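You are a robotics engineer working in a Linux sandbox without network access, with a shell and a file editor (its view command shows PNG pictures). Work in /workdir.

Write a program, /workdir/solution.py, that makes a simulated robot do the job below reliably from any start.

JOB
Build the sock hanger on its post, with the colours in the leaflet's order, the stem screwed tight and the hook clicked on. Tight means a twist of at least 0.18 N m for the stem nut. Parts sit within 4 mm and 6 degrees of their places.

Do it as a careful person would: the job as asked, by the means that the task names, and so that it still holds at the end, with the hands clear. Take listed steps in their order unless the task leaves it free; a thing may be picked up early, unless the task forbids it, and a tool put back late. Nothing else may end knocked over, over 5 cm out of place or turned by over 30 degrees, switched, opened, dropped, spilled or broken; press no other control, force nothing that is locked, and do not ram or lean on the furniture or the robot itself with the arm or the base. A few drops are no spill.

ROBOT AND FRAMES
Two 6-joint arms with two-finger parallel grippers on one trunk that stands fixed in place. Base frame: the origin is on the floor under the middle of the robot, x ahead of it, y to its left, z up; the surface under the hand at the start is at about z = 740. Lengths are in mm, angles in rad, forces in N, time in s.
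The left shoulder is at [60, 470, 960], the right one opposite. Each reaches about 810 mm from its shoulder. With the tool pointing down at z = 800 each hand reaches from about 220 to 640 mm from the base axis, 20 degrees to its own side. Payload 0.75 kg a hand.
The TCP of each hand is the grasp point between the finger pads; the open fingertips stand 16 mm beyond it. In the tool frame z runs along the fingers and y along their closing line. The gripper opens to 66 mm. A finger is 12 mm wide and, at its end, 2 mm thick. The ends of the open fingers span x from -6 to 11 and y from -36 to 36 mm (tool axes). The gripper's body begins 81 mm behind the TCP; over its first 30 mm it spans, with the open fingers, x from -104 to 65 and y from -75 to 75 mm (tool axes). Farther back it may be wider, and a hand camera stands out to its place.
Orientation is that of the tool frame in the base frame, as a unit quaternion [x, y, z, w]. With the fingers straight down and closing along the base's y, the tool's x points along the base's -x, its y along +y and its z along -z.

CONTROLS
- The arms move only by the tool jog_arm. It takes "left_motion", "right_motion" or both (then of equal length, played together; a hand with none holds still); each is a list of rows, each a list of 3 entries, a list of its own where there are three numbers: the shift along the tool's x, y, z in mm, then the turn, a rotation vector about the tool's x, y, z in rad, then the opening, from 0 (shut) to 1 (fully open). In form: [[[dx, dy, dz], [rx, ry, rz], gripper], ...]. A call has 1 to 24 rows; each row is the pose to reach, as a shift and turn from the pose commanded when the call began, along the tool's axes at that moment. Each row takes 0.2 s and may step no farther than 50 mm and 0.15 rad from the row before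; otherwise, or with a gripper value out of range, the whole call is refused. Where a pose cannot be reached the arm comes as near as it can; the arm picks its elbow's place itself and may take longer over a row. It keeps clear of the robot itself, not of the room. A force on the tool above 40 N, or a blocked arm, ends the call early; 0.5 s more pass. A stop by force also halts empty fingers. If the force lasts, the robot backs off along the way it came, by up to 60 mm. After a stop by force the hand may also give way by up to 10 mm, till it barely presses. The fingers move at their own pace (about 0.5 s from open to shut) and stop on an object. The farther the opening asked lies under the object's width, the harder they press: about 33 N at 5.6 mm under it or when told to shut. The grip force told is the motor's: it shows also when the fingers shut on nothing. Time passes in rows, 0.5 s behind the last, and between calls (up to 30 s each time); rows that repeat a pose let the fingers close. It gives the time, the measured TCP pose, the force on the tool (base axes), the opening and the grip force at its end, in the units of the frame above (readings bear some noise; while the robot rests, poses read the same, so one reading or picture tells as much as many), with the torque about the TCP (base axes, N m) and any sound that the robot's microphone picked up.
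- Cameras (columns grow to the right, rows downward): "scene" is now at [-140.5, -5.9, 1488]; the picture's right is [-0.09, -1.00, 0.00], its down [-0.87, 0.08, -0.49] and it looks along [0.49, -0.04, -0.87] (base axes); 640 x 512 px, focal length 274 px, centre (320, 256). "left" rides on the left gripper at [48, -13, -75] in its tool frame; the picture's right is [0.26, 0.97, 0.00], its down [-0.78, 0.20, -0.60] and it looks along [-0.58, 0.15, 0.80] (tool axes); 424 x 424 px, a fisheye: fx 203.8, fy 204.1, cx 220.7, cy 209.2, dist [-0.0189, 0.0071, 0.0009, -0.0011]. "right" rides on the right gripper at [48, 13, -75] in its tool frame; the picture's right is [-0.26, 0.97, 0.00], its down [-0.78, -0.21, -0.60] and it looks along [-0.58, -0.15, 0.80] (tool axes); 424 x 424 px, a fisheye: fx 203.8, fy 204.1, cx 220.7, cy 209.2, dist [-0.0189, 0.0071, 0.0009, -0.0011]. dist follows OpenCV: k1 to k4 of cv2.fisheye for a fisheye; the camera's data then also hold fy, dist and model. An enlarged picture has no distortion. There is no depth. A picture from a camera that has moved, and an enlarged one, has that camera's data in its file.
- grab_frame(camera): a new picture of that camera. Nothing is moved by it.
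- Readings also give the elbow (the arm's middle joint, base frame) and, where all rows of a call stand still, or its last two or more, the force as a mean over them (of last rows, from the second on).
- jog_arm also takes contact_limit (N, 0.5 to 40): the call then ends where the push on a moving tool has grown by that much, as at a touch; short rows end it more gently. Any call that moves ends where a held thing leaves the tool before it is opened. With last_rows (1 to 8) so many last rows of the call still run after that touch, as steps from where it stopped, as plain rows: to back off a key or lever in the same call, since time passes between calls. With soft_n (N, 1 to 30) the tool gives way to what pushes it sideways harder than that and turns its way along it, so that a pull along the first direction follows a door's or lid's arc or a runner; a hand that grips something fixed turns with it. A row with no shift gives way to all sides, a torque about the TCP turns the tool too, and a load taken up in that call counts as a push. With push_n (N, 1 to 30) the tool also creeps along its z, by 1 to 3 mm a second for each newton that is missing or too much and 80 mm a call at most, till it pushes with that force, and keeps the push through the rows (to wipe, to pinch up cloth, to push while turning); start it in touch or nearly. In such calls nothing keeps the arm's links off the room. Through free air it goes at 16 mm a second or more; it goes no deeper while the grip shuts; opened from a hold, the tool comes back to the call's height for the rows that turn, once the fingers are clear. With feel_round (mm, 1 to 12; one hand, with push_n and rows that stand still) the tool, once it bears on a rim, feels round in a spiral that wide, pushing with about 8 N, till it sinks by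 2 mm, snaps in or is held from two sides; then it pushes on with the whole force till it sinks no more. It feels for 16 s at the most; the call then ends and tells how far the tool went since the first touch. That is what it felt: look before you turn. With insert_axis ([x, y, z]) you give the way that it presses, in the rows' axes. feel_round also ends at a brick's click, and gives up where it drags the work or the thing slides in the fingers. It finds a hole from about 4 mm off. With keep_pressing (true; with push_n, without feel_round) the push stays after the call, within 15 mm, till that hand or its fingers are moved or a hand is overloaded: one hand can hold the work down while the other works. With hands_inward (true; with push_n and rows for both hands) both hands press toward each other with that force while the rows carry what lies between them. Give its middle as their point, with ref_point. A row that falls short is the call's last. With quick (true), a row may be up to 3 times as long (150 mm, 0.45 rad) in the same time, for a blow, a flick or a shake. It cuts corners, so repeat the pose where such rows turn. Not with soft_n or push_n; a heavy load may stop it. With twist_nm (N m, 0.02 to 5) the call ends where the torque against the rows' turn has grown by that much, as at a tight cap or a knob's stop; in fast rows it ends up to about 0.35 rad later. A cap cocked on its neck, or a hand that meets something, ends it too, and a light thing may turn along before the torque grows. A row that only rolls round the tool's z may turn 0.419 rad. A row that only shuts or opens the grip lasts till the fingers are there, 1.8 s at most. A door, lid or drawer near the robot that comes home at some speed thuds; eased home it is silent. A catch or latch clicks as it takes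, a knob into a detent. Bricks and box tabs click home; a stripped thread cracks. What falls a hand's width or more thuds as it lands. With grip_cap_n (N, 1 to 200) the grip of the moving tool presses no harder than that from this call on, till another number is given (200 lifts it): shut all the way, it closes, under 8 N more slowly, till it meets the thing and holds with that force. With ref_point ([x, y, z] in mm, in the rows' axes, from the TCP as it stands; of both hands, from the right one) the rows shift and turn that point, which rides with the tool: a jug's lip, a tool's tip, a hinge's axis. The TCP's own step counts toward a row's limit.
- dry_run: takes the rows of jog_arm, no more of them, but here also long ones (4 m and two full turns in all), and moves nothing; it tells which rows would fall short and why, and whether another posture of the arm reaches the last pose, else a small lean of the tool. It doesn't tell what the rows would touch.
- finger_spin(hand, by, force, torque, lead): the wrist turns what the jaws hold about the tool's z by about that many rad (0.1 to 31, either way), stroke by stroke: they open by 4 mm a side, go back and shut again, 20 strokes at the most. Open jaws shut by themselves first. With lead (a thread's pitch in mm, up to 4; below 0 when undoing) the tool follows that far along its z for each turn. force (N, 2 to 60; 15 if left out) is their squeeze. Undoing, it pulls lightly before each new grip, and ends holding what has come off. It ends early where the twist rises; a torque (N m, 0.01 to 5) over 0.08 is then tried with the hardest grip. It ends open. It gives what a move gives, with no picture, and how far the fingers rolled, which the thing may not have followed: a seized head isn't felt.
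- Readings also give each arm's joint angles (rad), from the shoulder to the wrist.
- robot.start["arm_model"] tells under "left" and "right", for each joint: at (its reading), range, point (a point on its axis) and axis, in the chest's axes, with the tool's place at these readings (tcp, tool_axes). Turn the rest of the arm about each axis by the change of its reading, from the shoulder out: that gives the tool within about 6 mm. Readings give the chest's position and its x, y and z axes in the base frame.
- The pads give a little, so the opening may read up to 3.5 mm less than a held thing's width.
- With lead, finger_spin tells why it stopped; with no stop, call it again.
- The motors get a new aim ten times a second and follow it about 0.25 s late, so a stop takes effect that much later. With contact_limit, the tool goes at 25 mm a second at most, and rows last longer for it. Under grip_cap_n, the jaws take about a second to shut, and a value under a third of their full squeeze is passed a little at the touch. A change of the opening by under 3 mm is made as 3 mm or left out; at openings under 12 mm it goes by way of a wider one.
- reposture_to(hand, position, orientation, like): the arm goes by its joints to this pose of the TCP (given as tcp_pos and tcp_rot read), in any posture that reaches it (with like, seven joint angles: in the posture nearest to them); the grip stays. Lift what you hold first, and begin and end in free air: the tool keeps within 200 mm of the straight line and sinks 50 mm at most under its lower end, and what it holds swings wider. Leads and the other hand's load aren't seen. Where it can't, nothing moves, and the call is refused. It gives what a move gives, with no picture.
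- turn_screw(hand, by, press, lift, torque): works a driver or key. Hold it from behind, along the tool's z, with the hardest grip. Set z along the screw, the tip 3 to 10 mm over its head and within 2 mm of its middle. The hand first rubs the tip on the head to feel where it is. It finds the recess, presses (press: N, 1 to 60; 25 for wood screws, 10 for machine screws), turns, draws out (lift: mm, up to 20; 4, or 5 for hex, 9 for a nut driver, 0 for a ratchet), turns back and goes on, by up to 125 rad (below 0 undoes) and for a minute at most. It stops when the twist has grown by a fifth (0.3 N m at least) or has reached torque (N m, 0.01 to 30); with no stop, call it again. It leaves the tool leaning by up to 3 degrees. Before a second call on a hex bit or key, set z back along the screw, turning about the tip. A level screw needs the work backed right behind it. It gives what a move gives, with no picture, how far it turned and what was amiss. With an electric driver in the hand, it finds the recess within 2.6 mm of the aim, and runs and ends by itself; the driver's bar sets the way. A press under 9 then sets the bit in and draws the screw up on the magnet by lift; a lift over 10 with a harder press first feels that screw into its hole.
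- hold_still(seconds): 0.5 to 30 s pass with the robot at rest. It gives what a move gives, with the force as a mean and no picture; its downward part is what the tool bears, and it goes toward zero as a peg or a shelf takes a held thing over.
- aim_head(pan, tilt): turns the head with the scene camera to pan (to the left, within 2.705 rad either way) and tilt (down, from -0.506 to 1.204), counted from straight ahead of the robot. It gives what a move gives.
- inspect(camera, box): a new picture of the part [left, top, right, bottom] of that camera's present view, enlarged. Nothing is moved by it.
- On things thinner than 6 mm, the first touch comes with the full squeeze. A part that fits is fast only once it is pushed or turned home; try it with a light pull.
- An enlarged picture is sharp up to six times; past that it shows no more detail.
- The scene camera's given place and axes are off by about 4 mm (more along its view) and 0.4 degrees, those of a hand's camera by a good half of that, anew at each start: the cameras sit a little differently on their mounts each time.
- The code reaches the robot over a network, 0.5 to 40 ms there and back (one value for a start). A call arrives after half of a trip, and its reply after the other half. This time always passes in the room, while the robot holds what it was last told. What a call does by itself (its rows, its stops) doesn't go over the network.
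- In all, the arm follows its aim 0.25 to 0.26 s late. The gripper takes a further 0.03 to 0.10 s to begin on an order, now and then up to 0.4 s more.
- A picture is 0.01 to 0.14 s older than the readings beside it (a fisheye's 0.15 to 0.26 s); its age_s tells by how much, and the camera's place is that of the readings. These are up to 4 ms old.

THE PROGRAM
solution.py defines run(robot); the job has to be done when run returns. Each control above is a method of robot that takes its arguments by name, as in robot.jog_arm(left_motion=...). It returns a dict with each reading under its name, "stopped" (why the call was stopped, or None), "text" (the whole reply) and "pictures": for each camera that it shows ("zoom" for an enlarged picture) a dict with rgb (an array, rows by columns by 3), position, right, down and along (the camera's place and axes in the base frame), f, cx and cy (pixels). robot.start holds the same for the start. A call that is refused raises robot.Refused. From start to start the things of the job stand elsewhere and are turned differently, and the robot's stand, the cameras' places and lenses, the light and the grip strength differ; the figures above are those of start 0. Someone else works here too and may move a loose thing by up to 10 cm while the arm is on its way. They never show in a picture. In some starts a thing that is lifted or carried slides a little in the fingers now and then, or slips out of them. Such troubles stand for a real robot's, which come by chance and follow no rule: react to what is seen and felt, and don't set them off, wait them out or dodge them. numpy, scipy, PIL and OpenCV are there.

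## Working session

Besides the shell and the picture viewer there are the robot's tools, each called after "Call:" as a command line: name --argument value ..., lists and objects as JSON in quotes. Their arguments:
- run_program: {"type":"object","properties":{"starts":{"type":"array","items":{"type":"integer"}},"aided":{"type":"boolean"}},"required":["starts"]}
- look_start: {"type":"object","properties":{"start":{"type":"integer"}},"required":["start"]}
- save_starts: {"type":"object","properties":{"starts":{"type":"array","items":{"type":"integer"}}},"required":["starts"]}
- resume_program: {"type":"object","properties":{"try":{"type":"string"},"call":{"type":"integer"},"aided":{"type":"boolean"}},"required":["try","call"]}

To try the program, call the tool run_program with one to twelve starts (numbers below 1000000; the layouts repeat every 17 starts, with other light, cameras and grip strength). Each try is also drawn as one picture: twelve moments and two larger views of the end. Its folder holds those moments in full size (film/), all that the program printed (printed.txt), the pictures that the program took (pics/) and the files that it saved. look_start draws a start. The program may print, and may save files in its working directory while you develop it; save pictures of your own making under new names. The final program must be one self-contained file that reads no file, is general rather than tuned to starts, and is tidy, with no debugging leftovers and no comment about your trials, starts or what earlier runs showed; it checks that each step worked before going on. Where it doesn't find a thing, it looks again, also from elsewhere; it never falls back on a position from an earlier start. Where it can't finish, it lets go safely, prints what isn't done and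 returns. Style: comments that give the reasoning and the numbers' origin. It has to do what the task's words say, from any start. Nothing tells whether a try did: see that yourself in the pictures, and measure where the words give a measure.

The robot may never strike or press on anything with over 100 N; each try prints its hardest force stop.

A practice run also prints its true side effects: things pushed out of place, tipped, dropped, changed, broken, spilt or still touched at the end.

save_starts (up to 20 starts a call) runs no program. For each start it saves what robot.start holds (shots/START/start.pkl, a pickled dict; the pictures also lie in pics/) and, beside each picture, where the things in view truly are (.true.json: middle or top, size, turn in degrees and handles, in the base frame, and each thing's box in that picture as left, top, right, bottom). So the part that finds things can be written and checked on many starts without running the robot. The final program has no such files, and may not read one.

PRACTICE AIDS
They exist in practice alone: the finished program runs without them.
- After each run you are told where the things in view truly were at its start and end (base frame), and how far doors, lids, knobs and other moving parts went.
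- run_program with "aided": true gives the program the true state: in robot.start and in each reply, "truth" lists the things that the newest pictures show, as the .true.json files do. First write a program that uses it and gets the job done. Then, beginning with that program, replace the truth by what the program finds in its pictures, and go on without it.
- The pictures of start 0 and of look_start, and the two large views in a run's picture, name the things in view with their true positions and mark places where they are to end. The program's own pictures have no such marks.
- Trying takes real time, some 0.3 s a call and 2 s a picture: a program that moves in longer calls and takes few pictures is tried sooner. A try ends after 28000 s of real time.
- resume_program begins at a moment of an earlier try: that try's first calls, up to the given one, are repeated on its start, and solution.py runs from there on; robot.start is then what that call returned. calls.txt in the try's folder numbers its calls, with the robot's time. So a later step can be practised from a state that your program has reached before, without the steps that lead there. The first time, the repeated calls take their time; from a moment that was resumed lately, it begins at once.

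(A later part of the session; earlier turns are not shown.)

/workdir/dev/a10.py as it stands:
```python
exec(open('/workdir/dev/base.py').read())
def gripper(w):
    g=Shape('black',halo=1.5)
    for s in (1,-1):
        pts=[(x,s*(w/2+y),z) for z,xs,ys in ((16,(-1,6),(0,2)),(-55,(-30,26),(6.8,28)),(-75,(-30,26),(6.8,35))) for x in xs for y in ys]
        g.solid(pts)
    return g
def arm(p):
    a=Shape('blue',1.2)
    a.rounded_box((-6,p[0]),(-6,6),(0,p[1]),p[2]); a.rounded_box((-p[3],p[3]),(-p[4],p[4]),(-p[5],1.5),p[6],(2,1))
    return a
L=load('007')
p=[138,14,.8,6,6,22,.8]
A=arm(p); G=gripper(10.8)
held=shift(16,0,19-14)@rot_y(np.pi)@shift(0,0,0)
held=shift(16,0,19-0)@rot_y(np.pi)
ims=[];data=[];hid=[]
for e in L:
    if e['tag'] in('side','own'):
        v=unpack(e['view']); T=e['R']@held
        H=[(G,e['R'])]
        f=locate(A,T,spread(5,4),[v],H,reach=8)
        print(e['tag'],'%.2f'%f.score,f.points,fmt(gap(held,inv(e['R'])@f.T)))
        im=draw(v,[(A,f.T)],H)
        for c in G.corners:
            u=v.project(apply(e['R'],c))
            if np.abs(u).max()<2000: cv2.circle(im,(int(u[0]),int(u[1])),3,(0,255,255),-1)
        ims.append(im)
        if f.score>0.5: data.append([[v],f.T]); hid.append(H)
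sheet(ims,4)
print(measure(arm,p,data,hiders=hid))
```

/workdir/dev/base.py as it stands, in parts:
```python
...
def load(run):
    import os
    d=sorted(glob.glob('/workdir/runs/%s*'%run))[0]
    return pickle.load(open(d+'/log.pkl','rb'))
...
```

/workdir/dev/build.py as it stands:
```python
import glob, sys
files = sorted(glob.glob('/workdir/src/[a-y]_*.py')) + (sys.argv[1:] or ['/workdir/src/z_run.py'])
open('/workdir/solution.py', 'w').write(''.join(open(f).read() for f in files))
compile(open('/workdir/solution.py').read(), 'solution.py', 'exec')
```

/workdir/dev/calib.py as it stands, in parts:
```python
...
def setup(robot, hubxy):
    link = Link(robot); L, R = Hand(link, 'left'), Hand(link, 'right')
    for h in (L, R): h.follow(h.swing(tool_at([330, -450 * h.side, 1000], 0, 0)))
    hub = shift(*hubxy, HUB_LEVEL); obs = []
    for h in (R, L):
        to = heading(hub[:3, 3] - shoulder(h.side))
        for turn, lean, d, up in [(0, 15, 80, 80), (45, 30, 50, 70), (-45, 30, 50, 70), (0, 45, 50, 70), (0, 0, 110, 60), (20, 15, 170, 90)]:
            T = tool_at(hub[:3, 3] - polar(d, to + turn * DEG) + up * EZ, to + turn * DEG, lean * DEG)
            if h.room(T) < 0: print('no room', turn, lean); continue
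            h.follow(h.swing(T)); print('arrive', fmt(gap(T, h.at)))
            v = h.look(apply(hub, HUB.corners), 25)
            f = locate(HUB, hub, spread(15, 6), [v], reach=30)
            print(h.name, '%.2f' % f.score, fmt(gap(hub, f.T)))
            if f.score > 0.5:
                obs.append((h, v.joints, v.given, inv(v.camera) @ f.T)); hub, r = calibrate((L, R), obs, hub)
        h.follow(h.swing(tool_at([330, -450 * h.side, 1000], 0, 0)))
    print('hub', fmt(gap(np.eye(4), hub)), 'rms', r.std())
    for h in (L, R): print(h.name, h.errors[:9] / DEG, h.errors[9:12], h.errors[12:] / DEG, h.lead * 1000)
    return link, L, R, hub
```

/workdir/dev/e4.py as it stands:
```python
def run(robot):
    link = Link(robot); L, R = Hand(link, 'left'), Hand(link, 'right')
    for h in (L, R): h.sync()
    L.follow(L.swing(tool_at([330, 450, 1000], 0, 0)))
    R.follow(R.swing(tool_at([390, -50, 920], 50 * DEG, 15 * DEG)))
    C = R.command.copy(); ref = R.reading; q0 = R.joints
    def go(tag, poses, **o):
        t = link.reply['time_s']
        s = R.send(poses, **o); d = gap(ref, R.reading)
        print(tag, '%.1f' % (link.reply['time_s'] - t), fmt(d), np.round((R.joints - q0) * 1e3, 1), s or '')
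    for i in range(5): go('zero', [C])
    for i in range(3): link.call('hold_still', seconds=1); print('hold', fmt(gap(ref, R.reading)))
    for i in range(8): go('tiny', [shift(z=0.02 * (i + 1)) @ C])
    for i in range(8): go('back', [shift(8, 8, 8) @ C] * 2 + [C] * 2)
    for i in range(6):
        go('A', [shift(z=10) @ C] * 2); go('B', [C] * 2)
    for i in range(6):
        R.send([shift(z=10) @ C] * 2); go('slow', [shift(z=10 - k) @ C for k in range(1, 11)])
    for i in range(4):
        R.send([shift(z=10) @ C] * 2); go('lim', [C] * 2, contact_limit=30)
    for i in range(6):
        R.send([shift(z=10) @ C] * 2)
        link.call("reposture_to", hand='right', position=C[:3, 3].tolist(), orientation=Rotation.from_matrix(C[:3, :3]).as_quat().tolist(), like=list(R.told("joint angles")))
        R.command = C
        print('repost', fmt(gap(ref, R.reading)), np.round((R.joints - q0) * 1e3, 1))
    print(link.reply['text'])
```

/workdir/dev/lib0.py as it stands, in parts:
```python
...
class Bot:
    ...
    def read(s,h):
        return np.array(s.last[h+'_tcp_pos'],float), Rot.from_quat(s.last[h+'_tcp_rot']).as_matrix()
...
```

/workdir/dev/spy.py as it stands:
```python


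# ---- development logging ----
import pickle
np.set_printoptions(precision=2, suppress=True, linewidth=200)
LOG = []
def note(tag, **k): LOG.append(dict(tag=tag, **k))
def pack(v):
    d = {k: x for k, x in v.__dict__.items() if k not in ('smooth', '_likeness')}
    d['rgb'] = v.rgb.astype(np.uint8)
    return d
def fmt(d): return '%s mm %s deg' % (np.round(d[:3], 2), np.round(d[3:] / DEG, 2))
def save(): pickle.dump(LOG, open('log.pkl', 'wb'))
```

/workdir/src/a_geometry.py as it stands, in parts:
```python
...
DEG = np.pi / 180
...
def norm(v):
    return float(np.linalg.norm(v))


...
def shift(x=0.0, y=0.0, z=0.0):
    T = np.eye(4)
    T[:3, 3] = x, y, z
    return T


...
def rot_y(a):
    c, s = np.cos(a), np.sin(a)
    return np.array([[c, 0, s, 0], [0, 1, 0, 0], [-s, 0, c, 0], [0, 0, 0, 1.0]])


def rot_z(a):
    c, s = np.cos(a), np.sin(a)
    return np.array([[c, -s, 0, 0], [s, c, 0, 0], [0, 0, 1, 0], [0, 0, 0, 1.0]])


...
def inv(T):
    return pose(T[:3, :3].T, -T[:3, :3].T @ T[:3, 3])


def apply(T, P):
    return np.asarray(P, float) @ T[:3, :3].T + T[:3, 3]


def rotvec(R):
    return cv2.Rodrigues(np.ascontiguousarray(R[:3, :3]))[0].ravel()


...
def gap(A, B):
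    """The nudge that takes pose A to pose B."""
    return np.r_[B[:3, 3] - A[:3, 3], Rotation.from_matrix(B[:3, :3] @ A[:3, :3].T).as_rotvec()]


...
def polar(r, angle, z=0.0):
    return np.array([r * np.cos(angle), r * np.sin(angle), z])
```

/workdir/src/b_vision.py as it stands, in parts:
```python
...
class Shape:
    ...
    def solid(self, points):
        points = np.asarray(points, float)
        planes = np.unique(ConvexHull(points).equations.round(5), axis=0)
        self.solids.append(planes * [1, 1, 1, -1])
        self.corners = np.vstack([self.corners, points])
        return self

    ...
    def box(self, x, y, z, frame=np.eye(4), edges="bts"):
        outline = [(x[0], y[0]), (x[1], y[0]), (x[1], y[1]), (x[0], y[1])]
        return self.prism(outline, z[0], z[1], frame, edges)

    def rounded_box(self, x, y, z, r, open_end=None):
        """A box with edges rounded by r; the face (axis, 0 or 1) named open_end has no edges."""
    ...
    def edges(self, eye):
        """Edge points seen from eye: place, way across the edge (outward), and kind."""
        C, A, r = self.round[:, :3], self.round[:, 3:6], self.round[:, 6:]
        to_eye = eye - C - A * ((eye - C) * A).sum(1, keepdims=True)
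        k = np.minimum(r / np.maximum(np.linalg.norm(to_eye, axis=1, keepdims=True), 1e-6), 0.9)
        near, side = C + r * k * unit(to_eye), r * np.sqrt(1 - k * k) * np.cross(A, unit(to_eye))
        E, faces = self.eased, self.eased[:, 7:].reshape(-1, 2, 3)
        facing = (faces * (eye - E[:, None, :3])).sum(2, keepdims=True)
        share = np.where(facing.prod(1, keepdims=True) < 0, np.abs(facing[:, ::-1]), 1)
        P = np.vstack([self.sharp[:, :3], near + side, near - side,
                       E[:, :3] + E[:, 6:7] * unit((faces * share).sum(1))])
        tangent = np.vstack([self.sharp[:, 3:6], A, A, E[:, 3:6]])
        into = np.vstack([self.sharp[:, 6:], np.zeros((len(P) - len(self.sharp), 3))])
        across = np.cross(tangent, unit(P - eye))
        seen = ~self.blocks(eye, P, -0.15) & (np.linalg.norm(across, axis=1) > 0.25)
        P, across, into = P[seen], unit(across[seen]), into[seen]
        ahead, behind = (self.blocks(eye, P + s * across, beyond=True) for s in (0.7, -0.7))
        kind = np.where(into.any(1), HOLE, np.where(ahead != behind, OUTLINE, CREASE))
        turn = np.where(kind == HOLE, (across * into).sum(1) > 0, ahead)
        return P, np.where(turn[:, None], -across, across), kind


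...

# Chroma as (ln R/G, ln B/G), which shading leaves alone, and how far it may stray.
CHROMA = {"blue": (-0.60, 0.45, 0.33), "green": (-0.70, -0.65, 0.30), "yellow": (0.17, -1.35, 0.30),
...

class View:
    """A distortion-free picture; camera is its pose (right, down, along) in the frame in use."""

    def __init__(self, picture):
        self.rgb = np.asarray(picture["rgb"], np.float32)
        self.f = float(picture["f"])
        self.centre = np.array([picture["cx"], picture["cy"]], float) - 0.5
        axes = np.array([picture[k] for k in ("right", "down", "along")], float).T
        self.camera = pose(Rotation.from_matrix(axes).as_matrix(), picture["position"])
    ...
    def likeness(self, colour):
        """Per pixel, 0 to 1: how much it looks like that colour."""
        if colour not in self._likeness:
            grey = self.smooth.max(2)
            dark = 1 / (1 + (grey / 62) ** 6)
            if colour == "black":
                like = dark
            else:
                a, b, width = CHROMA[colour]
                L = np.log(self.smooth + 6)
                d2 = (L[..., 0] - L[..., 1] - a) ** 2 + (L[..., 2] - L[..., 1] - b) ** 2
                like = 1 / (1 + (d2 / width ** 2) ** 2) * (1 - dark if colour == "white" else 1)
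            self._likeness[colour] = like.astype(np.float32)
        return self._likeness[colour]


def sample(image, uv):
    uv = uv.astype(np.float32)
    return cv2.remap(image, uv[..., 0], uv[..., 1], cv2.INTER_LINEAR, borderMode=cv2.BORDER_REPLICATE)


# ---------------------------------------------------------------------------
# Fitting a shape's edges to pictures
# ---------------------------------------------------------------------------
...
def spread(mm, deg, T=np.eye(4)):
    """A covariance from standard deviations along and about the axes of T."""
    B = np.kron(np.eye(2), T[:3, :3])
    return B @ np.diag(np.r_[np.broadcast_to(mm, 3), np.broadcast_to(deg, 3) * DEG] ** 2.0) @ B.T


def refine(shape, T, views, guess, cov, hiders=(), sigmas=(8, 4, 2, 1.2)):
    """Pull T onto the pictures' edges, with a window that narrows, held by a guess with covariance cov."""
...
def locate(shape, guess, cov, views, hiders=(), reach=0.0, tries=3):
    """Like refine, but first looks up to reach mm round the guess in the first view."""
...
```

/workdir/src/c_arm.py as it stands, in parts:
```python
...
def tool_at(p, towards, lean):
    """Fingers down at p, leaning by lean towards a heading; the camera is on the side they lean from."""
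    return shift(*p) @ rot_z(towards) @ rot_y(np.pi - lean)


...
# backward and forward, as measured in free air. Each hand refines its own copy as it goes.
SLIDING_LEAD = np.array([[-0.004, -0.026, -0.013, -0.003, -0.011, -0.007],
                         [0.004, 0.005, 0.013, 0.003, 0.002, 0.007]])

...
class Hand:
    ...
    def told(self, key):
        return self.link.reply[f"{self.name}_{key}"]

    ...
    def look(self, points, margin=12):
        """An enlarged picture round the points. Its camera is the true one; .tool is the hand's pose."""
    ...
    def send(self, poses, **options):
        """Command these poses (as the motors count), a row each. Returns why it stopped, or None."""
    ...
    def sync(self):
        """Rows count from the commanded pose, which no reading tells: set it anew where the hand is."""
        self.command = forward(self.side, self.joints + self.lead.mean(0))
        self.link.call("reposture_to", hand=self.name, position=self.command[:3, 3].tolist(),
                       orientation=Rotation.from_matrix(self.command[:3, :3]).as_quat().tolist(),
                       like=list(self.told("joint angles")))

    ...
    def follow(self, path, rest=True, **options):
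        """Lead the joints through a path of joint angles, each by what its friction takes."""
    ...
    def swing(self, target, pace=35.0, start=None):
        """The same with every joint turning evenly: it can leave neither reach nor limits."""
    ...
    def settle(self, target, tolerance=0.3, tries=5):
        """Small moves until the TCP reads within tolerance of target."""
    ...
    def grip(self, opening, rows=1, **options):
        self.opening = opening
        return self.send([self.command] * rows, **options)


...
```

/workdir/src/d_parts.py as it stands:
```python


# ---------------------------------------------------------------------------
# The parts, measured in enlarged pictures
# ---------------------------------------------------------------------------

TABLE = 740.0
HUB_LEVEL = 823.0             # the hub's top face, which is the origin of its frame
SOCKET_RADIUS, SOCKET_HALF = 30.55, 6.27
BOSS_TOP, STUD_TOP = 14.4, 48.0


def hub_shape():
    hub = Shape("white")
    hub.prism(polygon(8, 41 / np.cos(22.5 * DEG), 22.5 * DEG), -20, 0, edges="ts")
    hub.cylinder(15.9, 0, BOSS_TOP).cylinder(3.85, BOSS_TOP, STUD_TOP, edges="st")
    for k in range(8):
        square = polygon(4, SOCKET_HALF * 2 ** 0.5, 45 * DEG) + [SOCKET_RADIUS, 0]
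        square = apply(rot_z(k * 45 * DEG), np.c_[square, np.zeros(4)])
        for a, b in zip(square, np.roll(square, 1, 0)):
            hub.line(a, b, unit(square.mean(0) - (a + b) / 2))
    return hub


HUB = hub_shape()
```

View /workdir/pics/m.png

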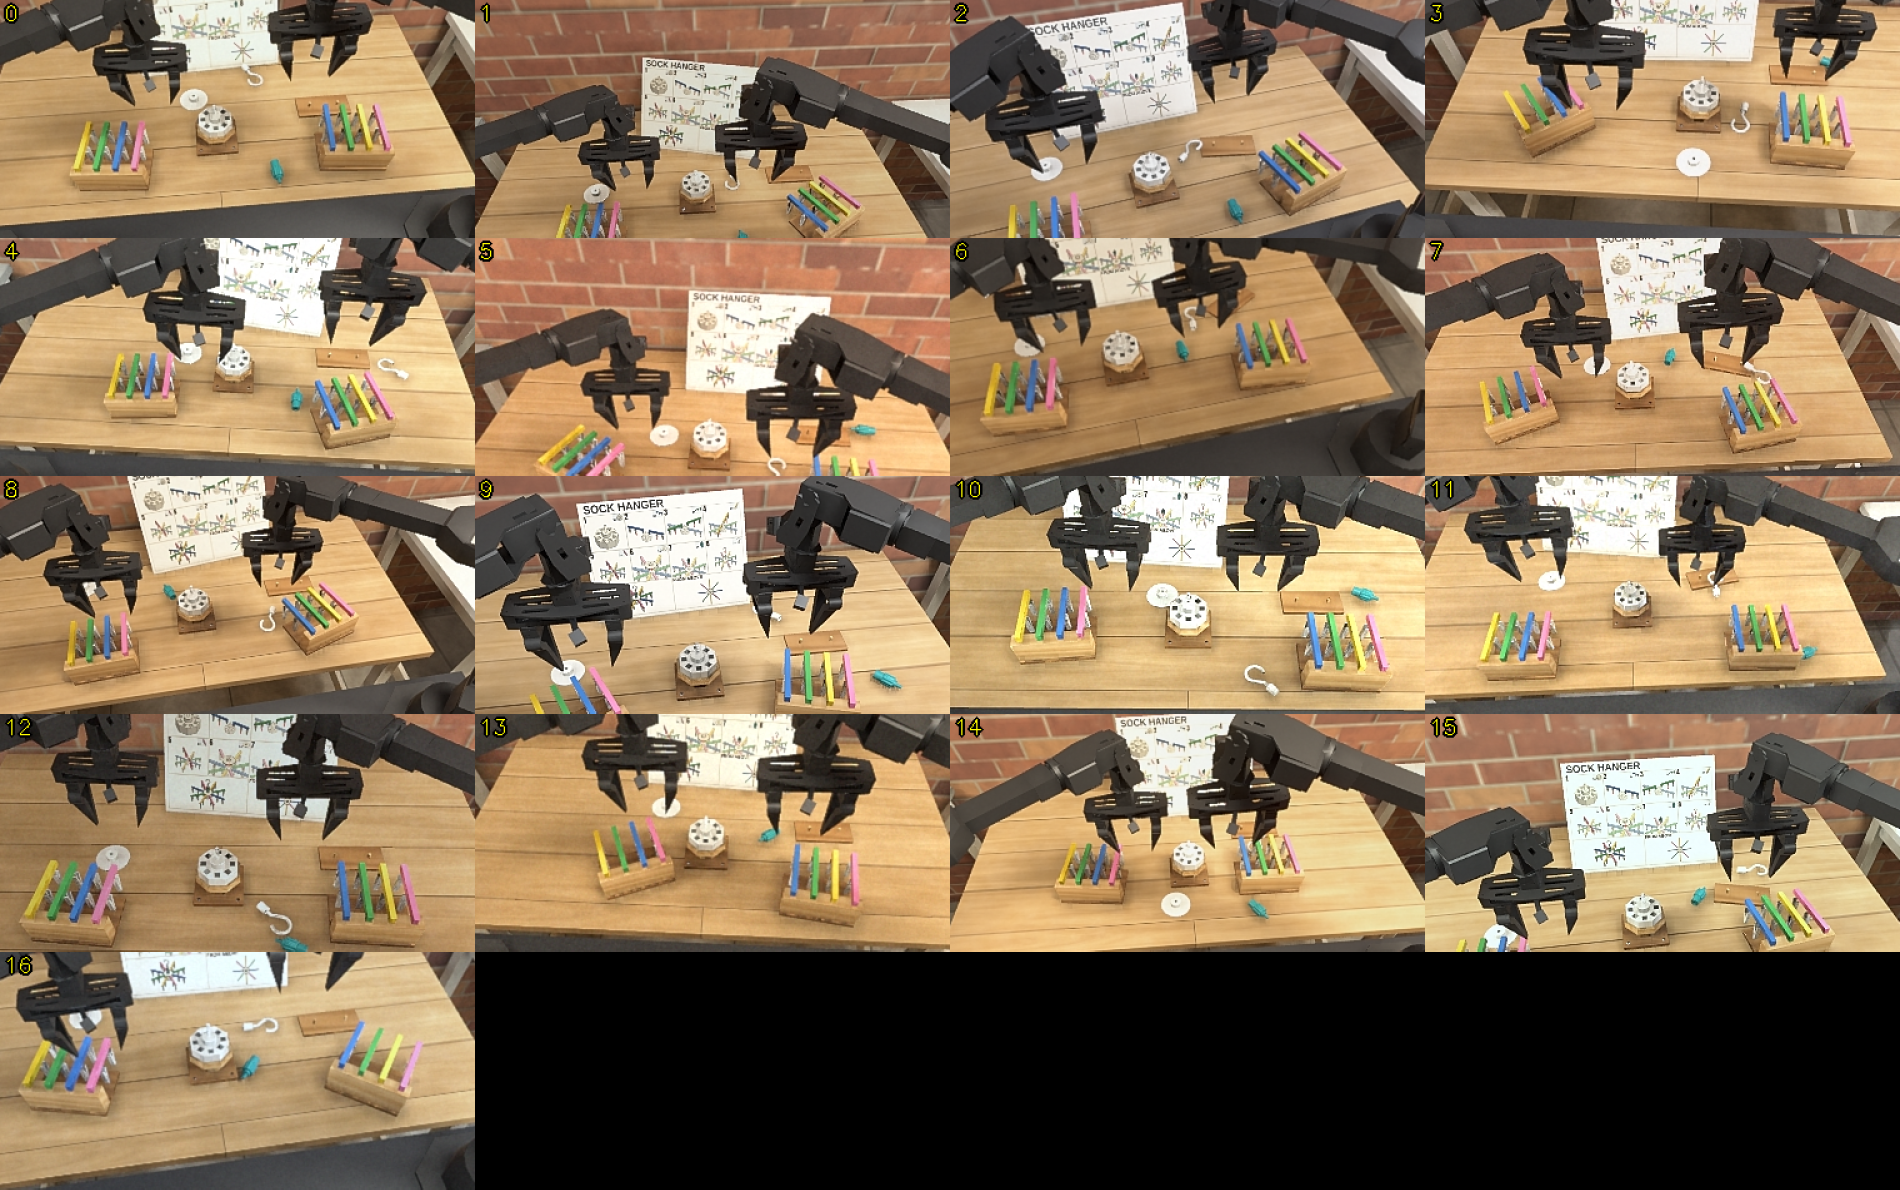

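View /workdir/pics/m2.png

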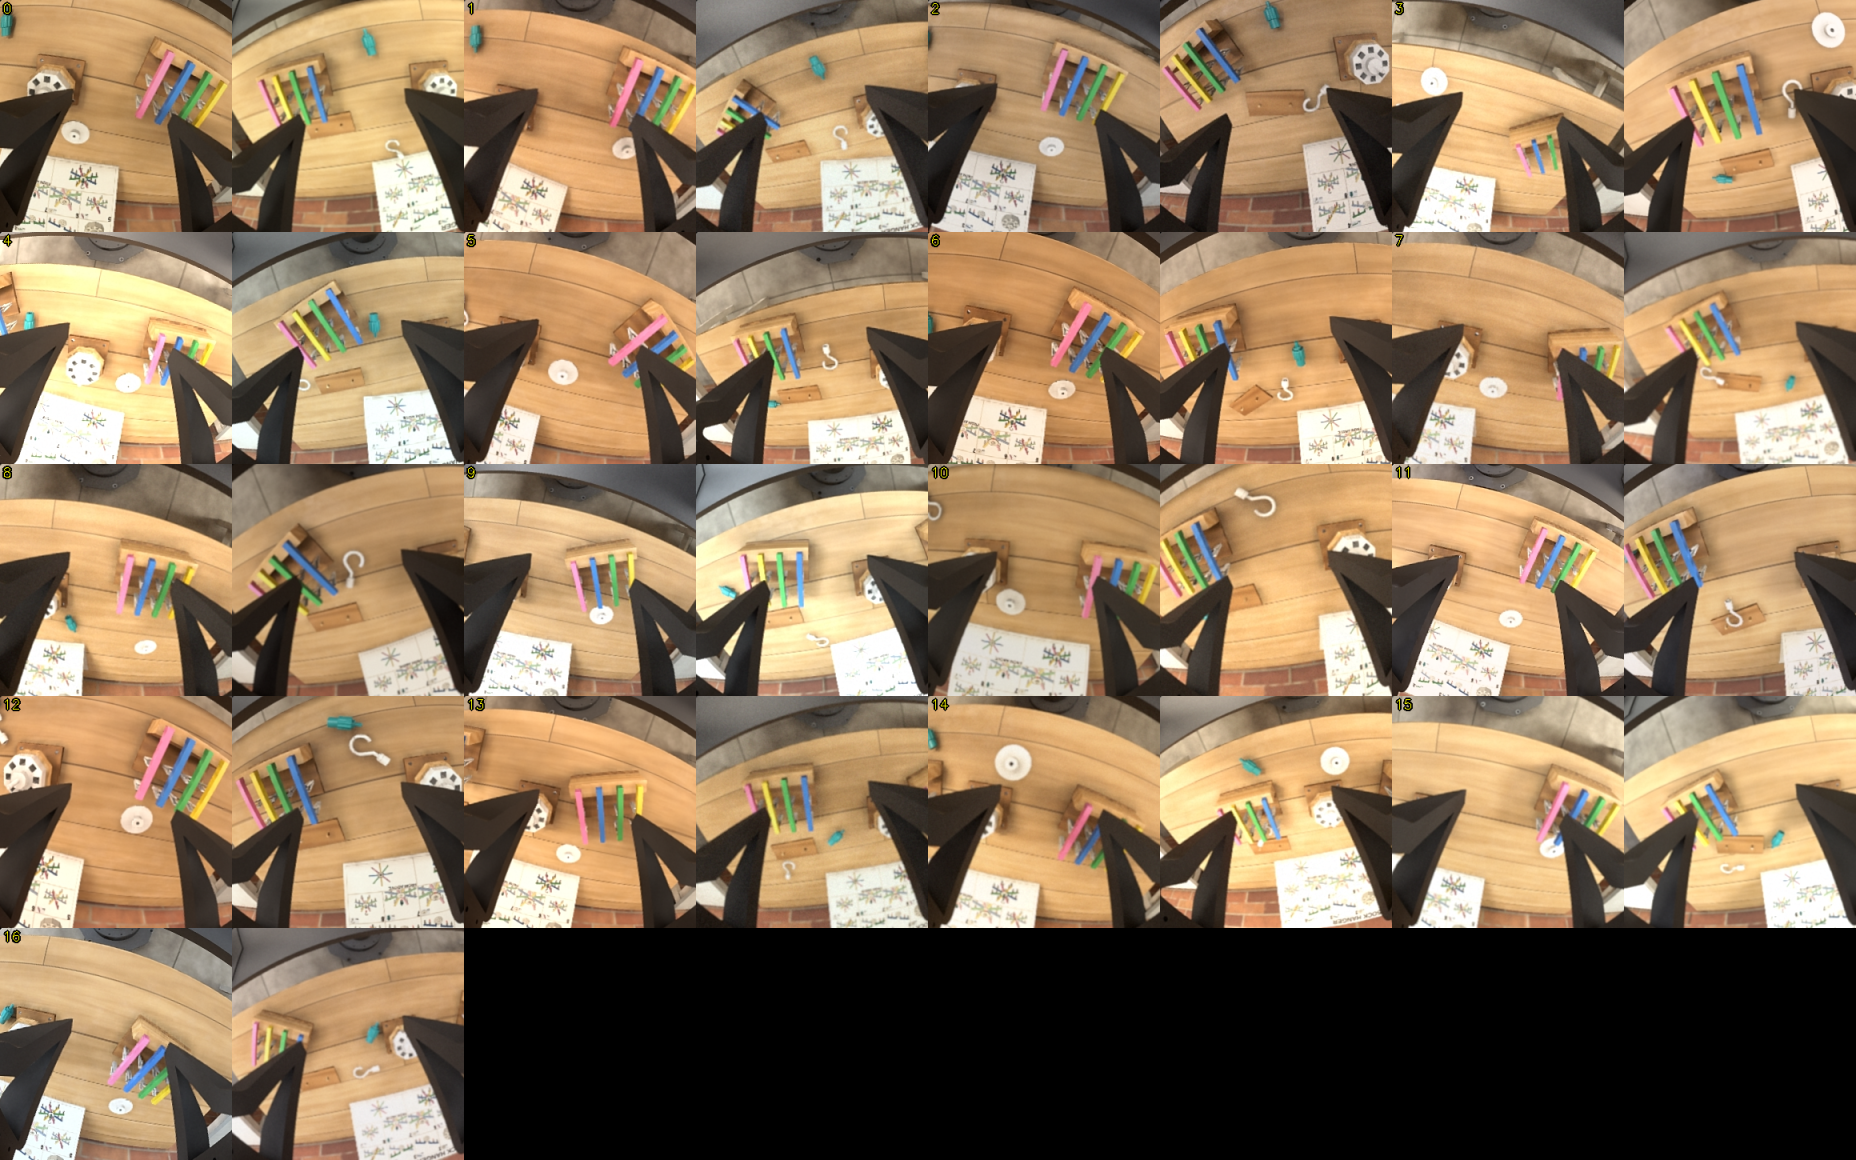

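```bash
cd /workdir && cat > dev/a11.py <<'E'
exec(open('/workdir/dev/base.py').read())
def chroma(rgb):
    L=np.log(rgb+6.); return np.stack([L[...,0]-L[...,1],L[...,2]-L[...,1]],-1)
def wood(rgb):
    rgb=rgb.reshape(-1,3).astype(np.float32); c=chroma(rgb)
    ok=(rgb.max(1)<250)&(rgb.max(1)>90)
    c=c[ok]; m=np.array([0.22,-0.38])
    for r in (0.2,0.15,0.1,0.1): m=np.median(c[np.linalg.norm(c-m,axis=1)<r],0)
    return m
S={k:[] for k in 'blue green yellow pink teal white'.split()}
ims=[]
P=[]
for s in range(17):
    st=pickle.load(open('shots/%d/start.pkl'%s,'rb'))
    print(s,[wood(st['pictures'][k]['rgb']) for k in('scene','left','right')])
    for k in ('scene','left','right'):
        rgb=st['pictures'][k]['rgb'].astype(np.float32); w=wood(rgb)
        tr=json.load(open('shots/%d/pics/000_%s.true.json'%(s,k)))['things']
        for t in tr:
            if 'rack' in t['name'] or 'leaflet' in t['name']: continue
            l,tp,r,b=t['box']; p=rgb[max(tp,0):b,max(l,0):r].reshape(-1,3); p=p[p.max(1)>70]
            P.append(np.c_[chroma(p)-w,p])
P=np.vstack(P)
im=np.zeros((1000,900,3),np.uint8)
for a,b,r,g,bl in P[np.random.permutation(len(P))[:150000]]:
    x,y=int(600+a*400),int(500-b*400)
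    if 0<=x<899 and 0<=y<999: im[y:y+2,x:x+2]=(bl,g,r)
for t in np.arange(-1.4,1.3,0.2):
    cv2.putText(im,'%.1f'%t,(int(600+t*400)-10,990),0,.4,(255,255,255)); cv2.putText(im,'%.1f'%t,(2,int(500-t*400)+4),0,.4,(255,255,255))
    for u in np.arange(-1.4,1.3,0.2): cv2.circle(im,(int(600+t*400),int(500-u*400)),1,(255,255,255),-1)
cv2.imwrite('pics/m.png',im)
E
python3 dev/a11.py
```

```text
0 [array([ 0.21, -0.36], dtype=float32), array([ 0.24, -0.39], dtype=float32), array([ 0.18, -0.38], dtype=float32)]Traceback (most recent call last):
  File "/workdir/dev/a11.py", line 21, in <module>
    l,tp,r,b=t['box']; p=rgb[max(tp,0):b,max(l,0):r].reshape(-1,3); p=p[p.max(1)>70]
             ~^^^^^^^
KeyError: 'box'
```

```bash
cd /workdir && sed -i "s/if 'rack' in t\['name'\] or/if 'box' not in t or 'rack' in t['name'] or/" dev/a11.py && python3 dev/a11.py | sed 's/array//g; s/, dtype=float32//g'
```

```text
0 [([ 0.21, -0.36]), ([ 0.24, -0.39]), ([ 0.18, -0.38])]
1 [([ 0.37, -0.26]), ([ 0.29, -0.38]), ([ 0.2 , -0.33])]
2 [([ 0.2 , -0.27]), ([ 0.2 , -0.29]), ([ 0.22, -0.3 ])]
3 [([ 0.2 , -0.31]), ([ 0.22, -0.34]), ([ 0.23, -0.32])]
4 [([ 0.19, -0.32]), ([ 0.22, -0.23]), ([ 0.15, -0.31])]
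5 [([ 0.39, -0.28]), ([ 0.29, -0.4 ]), ([ 0.24, -0.39])]
6 [([ 0.26, -0.42]), ([ 0.31, -0.44]), ([ 0.28, -0.41])]
7 [([ 0.26, -0.34]), ([ 0.25, -0.36]), ([ 0.24, -0.37])]
8 [([ 0.24, -0.36]), ([ 0.23, -0.37]), ([ 0.23, -0.35])]
9 [([ 0.18, -0.29]), ([ 0.19, -0.29]), ([ 0.15, -0.27])]
10 [([ 0.31, -0.23]), ([ 0.24, -0.4 ]), ([ 0.25, -0.4 ])]
11 [([ 0.27, -0.28]), ([ 0.24, -0.34]), ([ 0.21, -0.32])]
12 [([ 0.22, -0.36]), ([ 0.3 , -0.39]), ([ 0.24, -0.36])]
13 [([ 0.24, -0.41]), ([ 0.29, -0.41]), ([ 0.21, -0.37])]
14 [([ 0.36, -0.32]), ([ 0.25, -0.4 ]), ([ 0.25, -0.4 ])]
15 [([ 0.29, -0.26]), ([ 0.2 , -0.34]), ([ 0.19, -0.34])]
16 [([ 0.16, -0.3 ]), ([ 0.18, -0.29]), ([ 0.24, -0.32])]
```

View /workdir/pics/m.png

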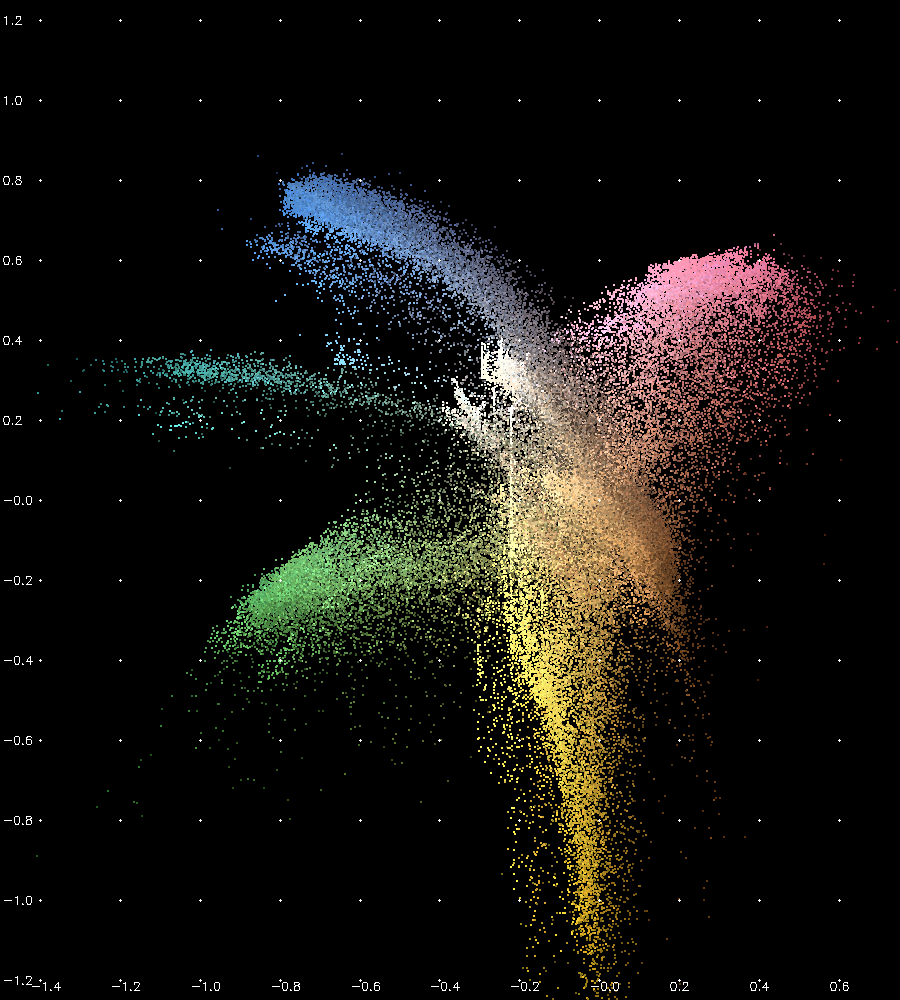

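```bash
cd /workdir && python3 - <<'E'
s=open('src/b_vision.py').read()
a=s.index('# Chroma as (ln R/G'); b=s.index('class View:')
s=s[:a]+'''# Chroma (ln R/G, ln B/G) is left alone by shading, while sheen and overexposure pale it. So
# each colour is a line from pale to deep, sampled from pictures in many lights.
CHROMA = {"blue": [(-0.03, 0.17), (-0.52, 0.42), (-1.0, 0.65)],
          "teal": [(-0.28, -0.06), (-1.6, 0.0)],
          "green": [(-0.15, -0.3), (-0.55, -0.58), (-0.9, -0.9)],
          "yellow": [(0.02, -0.52), (0.1, -0.85), (0.24, -1.2), (0.2, -2.0)],
          "pink": [(0.22, 0.06), (0.5, 0.22), (0.85, 0.15)],
          "white": [(-0.02, 0.02), (0.09, -0.14)],
          "wood": [(0.06, -0.28), (0.25, -0.38), (0.48, -0.66)],
          "brick": [(0.36, -0.24), (0.7, -0.35)]}
CHROMA_STEP, CHROMA_ZERO = 0.02, 100


def chroma_tables():
    """For each colour, its share of every chroma: the nearer its line, the larger."""
    grid = (np.stack(np.meshgrid(*[np.arange(160)] * 2), -1) - CHROMA_ZERO) * CHROMA_STEP
    pull = {}
    for name, line in CHROMA.items():
        line, far = np.array(line), []
        for a, b in zip(line, line[1:]):
            t = np.clip((grid - a) @ (b - a) / ((b - a) @ (b - a)), 0, 1)
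            far.append(((grid - a - t[..., None] * (b - a)) ** 2).sum(2))
        pull[name] = 1 / (np.min(far, 0) + 0.04 ** 2) ** 2
    return {name: (p / sum(pull.values())).astype(np.float32) for name, p in pull.items()}


CHROMA_TABLES = chroma_tables()


'''+s[b:]
a=s.index('            if colour == "black":'); b=s.index('            self._likeness[colour] = like')
s=s[:a]+'''            L = np.log(self.smooth + 6)
            like = sample(CHROMA_TABLES[colour], (L[..., ::2] - L[..., 1:2]) / CHROMA_STEP + CHROMA_ZERO)
            if colour == "white":                         # the black robot has no chroma either
                like /= 1 + (75 / (self.smooth.max(2) + 1)) ** 8
'''+s[b:]
s=s.replace('''            grey = self.smooth.max(2)
            dark = 1 / (1 + (grey / 62) ** 6)
''','')
open('src/b_vision.py','w').write(s)
E
sed -i 's/f=locate(A,T,spread(5,4),\[v\],H,reach=8)/f=locate(A,T,spread(12,4) if e["tag"]=="side" else spread(3,3),[v],H,reach=8)/' dev/a10.py; python3 dev/a10.py
```

```text
own 0.58 113 [-1.9  -0.35  1.67] mm [0.98 2.56 6.53] deg
side 0.82 392 [-1.12  2.74 -1.93] mm [3.8  1.83 2.13] deg
side 0.81 183 [-1.1   3.19 -1.54] mm [-0.3   1.73  2.69] deg
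side 0.79 385 [ 2.15 -2.36 -1.88] mm [2.73 2.05 0.88] deg
side 0.79 254 [-0.1  -0.21 -1.74] mm [2.55 2.06 2.4 ] deg
side 0.49 72 [-1.21 -0.41  0.05] mm [ 0.73  0.78 -0.11] deg
side 0.49 72 [-1.68 -0.65 -0.22] mm [ 0.68  0.9  -0.11] deg
side 0.76 72 [ 8.99  1.06 -0.52] mm [1.1  9.15 0.12] deg
side 0.77 90 [13.06  1.02 -0.04] mm [ 0.87 12.39  1.32] deg
own 0.64 47 [-3.15 -0.58 -1.5 ] mm [ 4.72 -7.39  0.3 ] deg
x [142.82  16.52   2.81   6.07   6.01  21.93  -0.2 ] sd [3.47 1.29 5.06 0.15 0.16 1.05 6.66]
[142.82  16.52   2.81   6.07   6.01  21.93  -0.2 ]
```

View /workdir/pics/m.png

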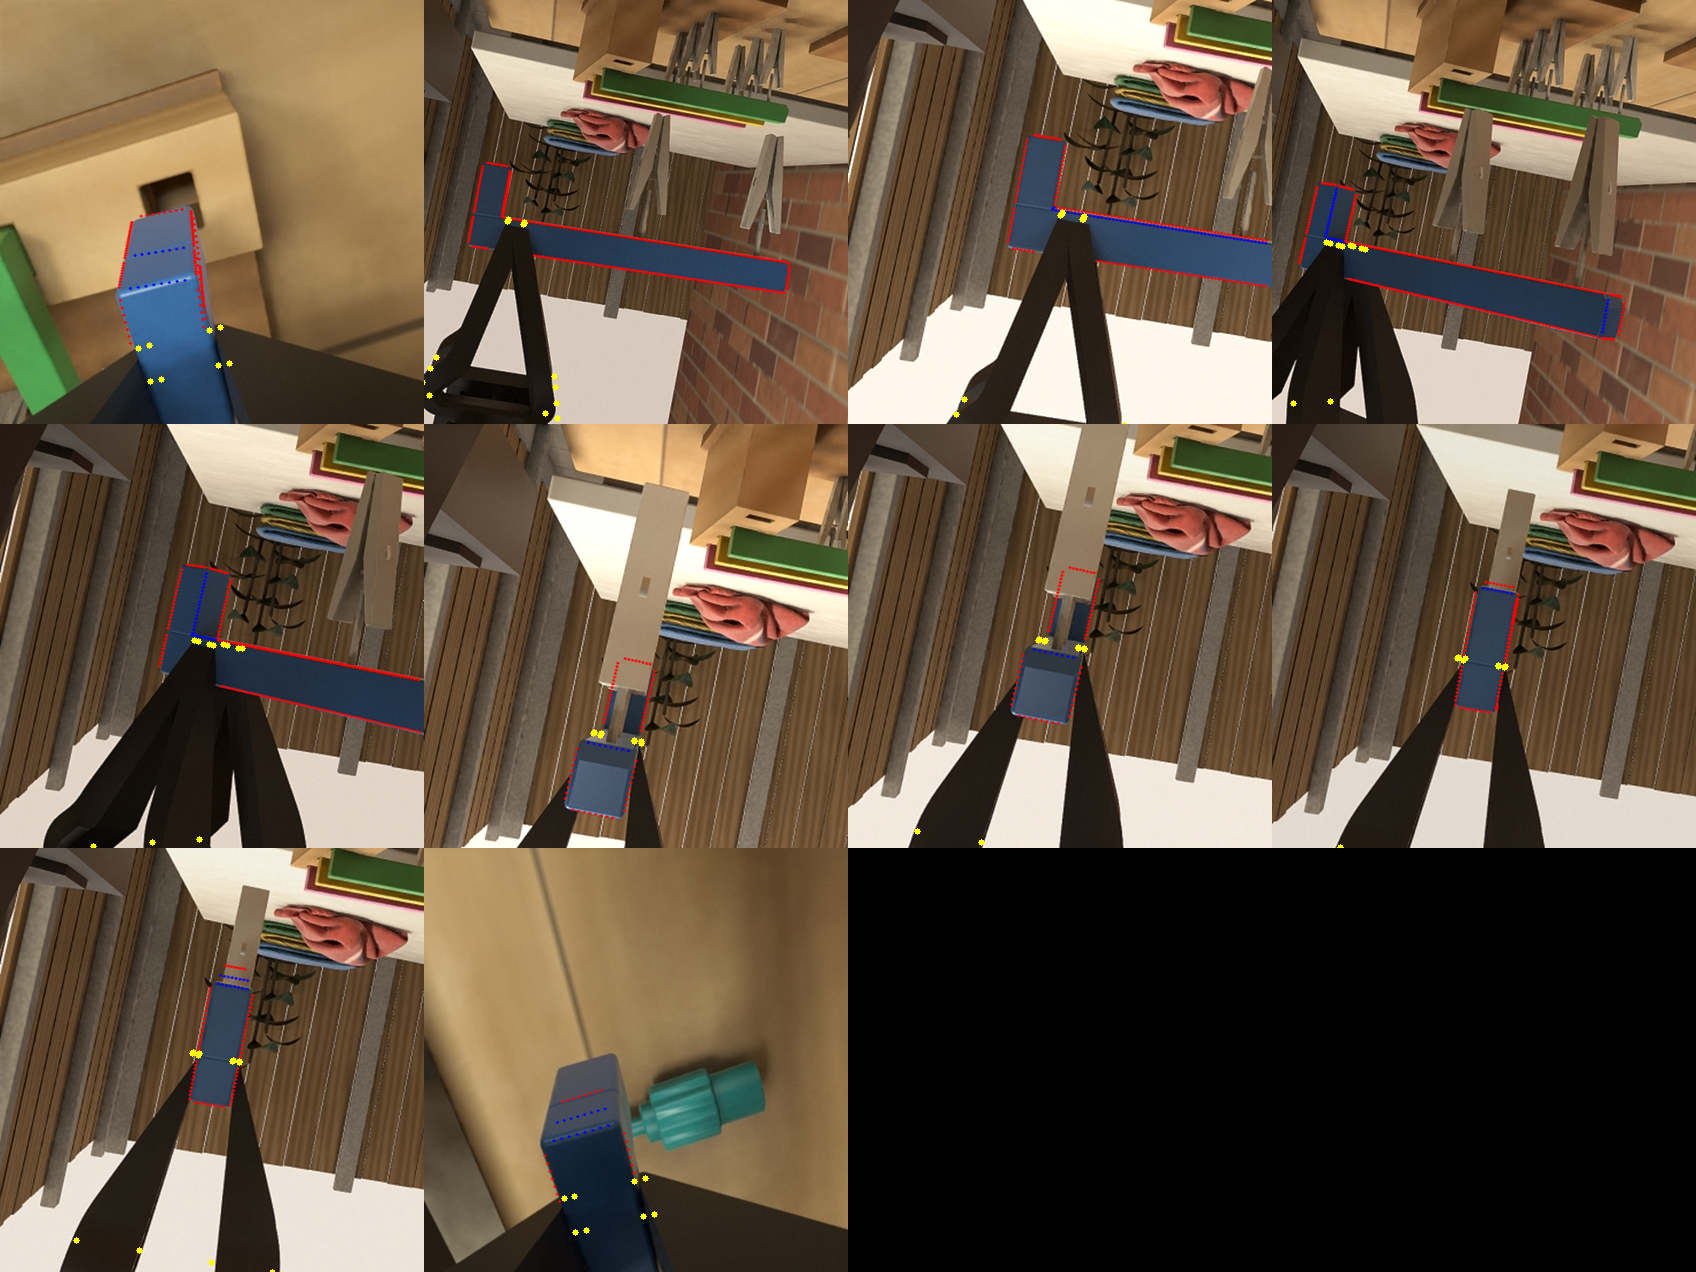

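```bash
cd /workdir && sed -i 's/(np.linalg.norm(across, axis=1) > 0.25)/(np.linalg.norm(across, axis=1) > 0.1)/' src/b_vision.py && cat >> src/d_parts.py <<'E'

# A peg arm's origin lies on its tenon's axis, level with the bar's underside; x runs along the bar.
BAR_END, BAR_TOP, BAR_HALF, TENON = 138.0, 14.0, 6.0, 22.0
PEGS = (69.0, 123.0)


def arm_shape(colour):
    arm = Shape(colour, 1.2)
    arm.rounded_box((-BAR_HALF, BAR_END), (-BAR_HALF, BAR_HALF), (0, BAR_TOP), 0.8)
    arm.rounded_box((-BAR_HALF, BAR_HALF), (-BAR_HALF, BAR_HALF), (-TENON, 1.5), 0.8, (2, 1))
    for x in PEGS:
        arm.box((x - 10, x + 10), (-6, 6), (-58, -3), edges="")
    return arm


ARMS = {colour: arm_shape(colour) for colour in ("blue", "green", "yellow", "pink")}


def gripper_shape(width):
    """Fingers, rail, cameras and wrist in the tool frame, as seen by the other hand's camera."""
    g = Shape("white", halo=1.5)
    levels = ((16, (-1, 6), (0, 2)), (-55, (-30, 26), (6.8, 28)), (-75, (-30, 26), (6.8, 35)))
    for s in (1, -1):
        g.solid([(x, s * (width / 2 + y), z) for z, xs, ys in levels for x in xs for y in ys])
    g.box((-24, 24), (-77, 77), (-104, -75), edges="")
    g.box((-42, 30), (-40, 40), (-200, -75), edges="")
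    g.box((-112, -42), (-24, 24), (-142, -90), edges="")
    return g
E
cat > dev/e5.py <<'E'

def in_hub(view, hub, hiders):
    """correct the view's camera so that the hub lies where it is believed to be"""
    f = locate(HUB, hub, spread(3, 1.0), [view], hiders, reach=6)
    view.camera = hub @ inv(f.T) @ view.camera
    return f
def run(robot):
    link, L, R, hub = setup(robot, (430, 0))
    A = ARMS['blue']
    arm = shift(314.3 + 6, -277.2, 809.5) @ rot_z(-5 * DEG) @ rot_y(2 * DEG)
    arm = shift(*(hub[:3, 3] - [430, 0, 823])) @ arm
    grasp = shift(16, 0, 19) @ rot_y(np.pi)
    R.grip(30)
    R.follow(R.swing(shift(z=45) @ arm @ grasp))
    v = R.look(apply(arm, [[-10, 20, 0], [-10, -20, 0], [100, 0, 0]])); note('rack', view=pack(v))
    f = locate(A, arm, spread([6, 6, 1], [1, 1, 3]), [v], [(gripper_shape(R.width), v.tool)], reach=12); print('rack', f.score, fmt(gap(arm, f.T))); arm = f.T
    R.follow(R.line(arm @ grasp, 10)); R.settle(arm @ grasp, 1, 2)
    held = inv(R.at) @ arm; held[1, 3] = 0
    R.grip(0, 3); print(R.width, R.told('grasp_force'))
    R.follow(R.line(shift(z=45) @ R.at, 8)); R.follow(R.line(shift(z=45) @ R.at))
    c = hub[:3, 3]
    L.follow(L.swing(tool_at(c + polar(110, 160 * DEG, 45), -20 * DEG, 50 * DEG)))
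    seat = hub @ rot_z(-90 * DEG) @ shift(SOCKET_RADIUS)
    R.follow(R.swing(shift(z=90) @ seat @ inv(held))); R.follow(R.line(shift(z=32) @ seat @ inv(held), 12))
    state = dict(held=held, n=0)
    def see(tag):
        now = R.at @ state['held']; G = gripper_shape(R.width)
        pts = np.vstack([apply(hub, HUB.corners), apply(now, [[0, 0, 14], [30, 0, 14]])])
        vs = [R.look(pts, 4), L.look(pts, 4)]
        hid = [(G, R.at), (gripper_shape(L.width), L.at)]
        fs = [in_hub(v, hub, hid + [(A, now)]) for v in vs]
        tool = vs[0].camera @ inv(R.eye); hid[0] = (G, tool)
        guess = tool @ state['held']
        f = refine(A, guess, vs, guess, spread(3, 3), hid + [(HUB, hub)], sigmas=(12, 8, 4, 2, 1.2))
        for v in vs: note('see', view=pack(v), hub=hub, arm=f.T, tool=tool)
        d = inv(seat) @ f.T; tip = apply(d, [0, 0, -TENON])
        print(tag, 'hub %.2f %.2f arm %.2f' % (fs[0].score, fs[1].score, f.score), 'tip', tip, 'rot', rotvec(d) / DEG, 'held', fmt(gap(state['held'], inv(tool) @ f.T)), 'kin', fmt(gap(R.at, tool)))
        state['held'] = inv(tool) @ f.T; state['fix'] = R.at @ inv(tool)
        return tip
    def aim(x, y, z): return state['fix'] @ seat @ shift(x, y, TENON + z) @ inv(state['held'])
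    def tipnow(): return apply(inv(seat) @ inv(state['fix']) @ R.at @ state['held'], [0, 0, -TENON])
    see('first')
    for x, y, how in [(0, 0, 'plain'), (0.8, 0, 'plain'), (0, 0.8, 'plain'), (-1.5, 0, 'plain'), (0, -1.5, 'plain'), (1.5, 1.5, 'feel'), (-2.5, 1, 'feel'), (0, -3, 'feel')]:
        print('---', x, y, how)
        R.follow(R.line(aim(x, y, 3), 8)); R.settle(aim(x, y, 3), 0.5, 4); print('kin tip', tipnow())
        see('hover'); t = link.reply['time_s']
        if how == 'plain':
            for z in (-2, -8):
                s = R.follow(R.line(aim(x, y, z), 2), rest=False); print('z', z, s, tipnow(), R.told('force'))
        else:
            s = R.send([R.command] * 2, push_n=10, feel_round=4); print(s, tipnow(), link.reply['text'][:500].replace('\n', ' | '), link.reply['time_s'] - t)
            R.sync()
        see('down')
        R.follow(R.line(shift(z=3 - tipnow()[2]) @ R.at, 4))
    save()
E
python3 - <<'E'
s=open('/workdir/dev/calib.py').read()
s=s.replace("    for h in (L, R): h.follow(h.swing(tool_at([330","    for h in (L, R): h.sync()\n    for h in (L, R): h.follow(h.swing(tool_at([330",1)
s=s.replace("; print('arrive', fmt(gap(T, h.at)))","")
open('/workdir/dev/calib.py','w').write(s)
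s=open('/workdir/src/c_arm.py').read()
s=s.replace('''[[-0.004, -0.026, -0.013, -0.003, -0.011, -0.007],
                         [0.004, 0.005, 0.013, 0.003, 0.002, 0.007]]''','''[[-0.003, -0.033, -0.014, -0.002, -0.004, -0.002],
                         [0.003, -0.003, 0.002, 0.002, 0.001, 0.002]]''')
open('/workdir/src/c_arm.py','w').write(s)
E
python3 dev/build.py dev/spy.py dev/calib.py dev/e5.py
```

```text
(no output)
```

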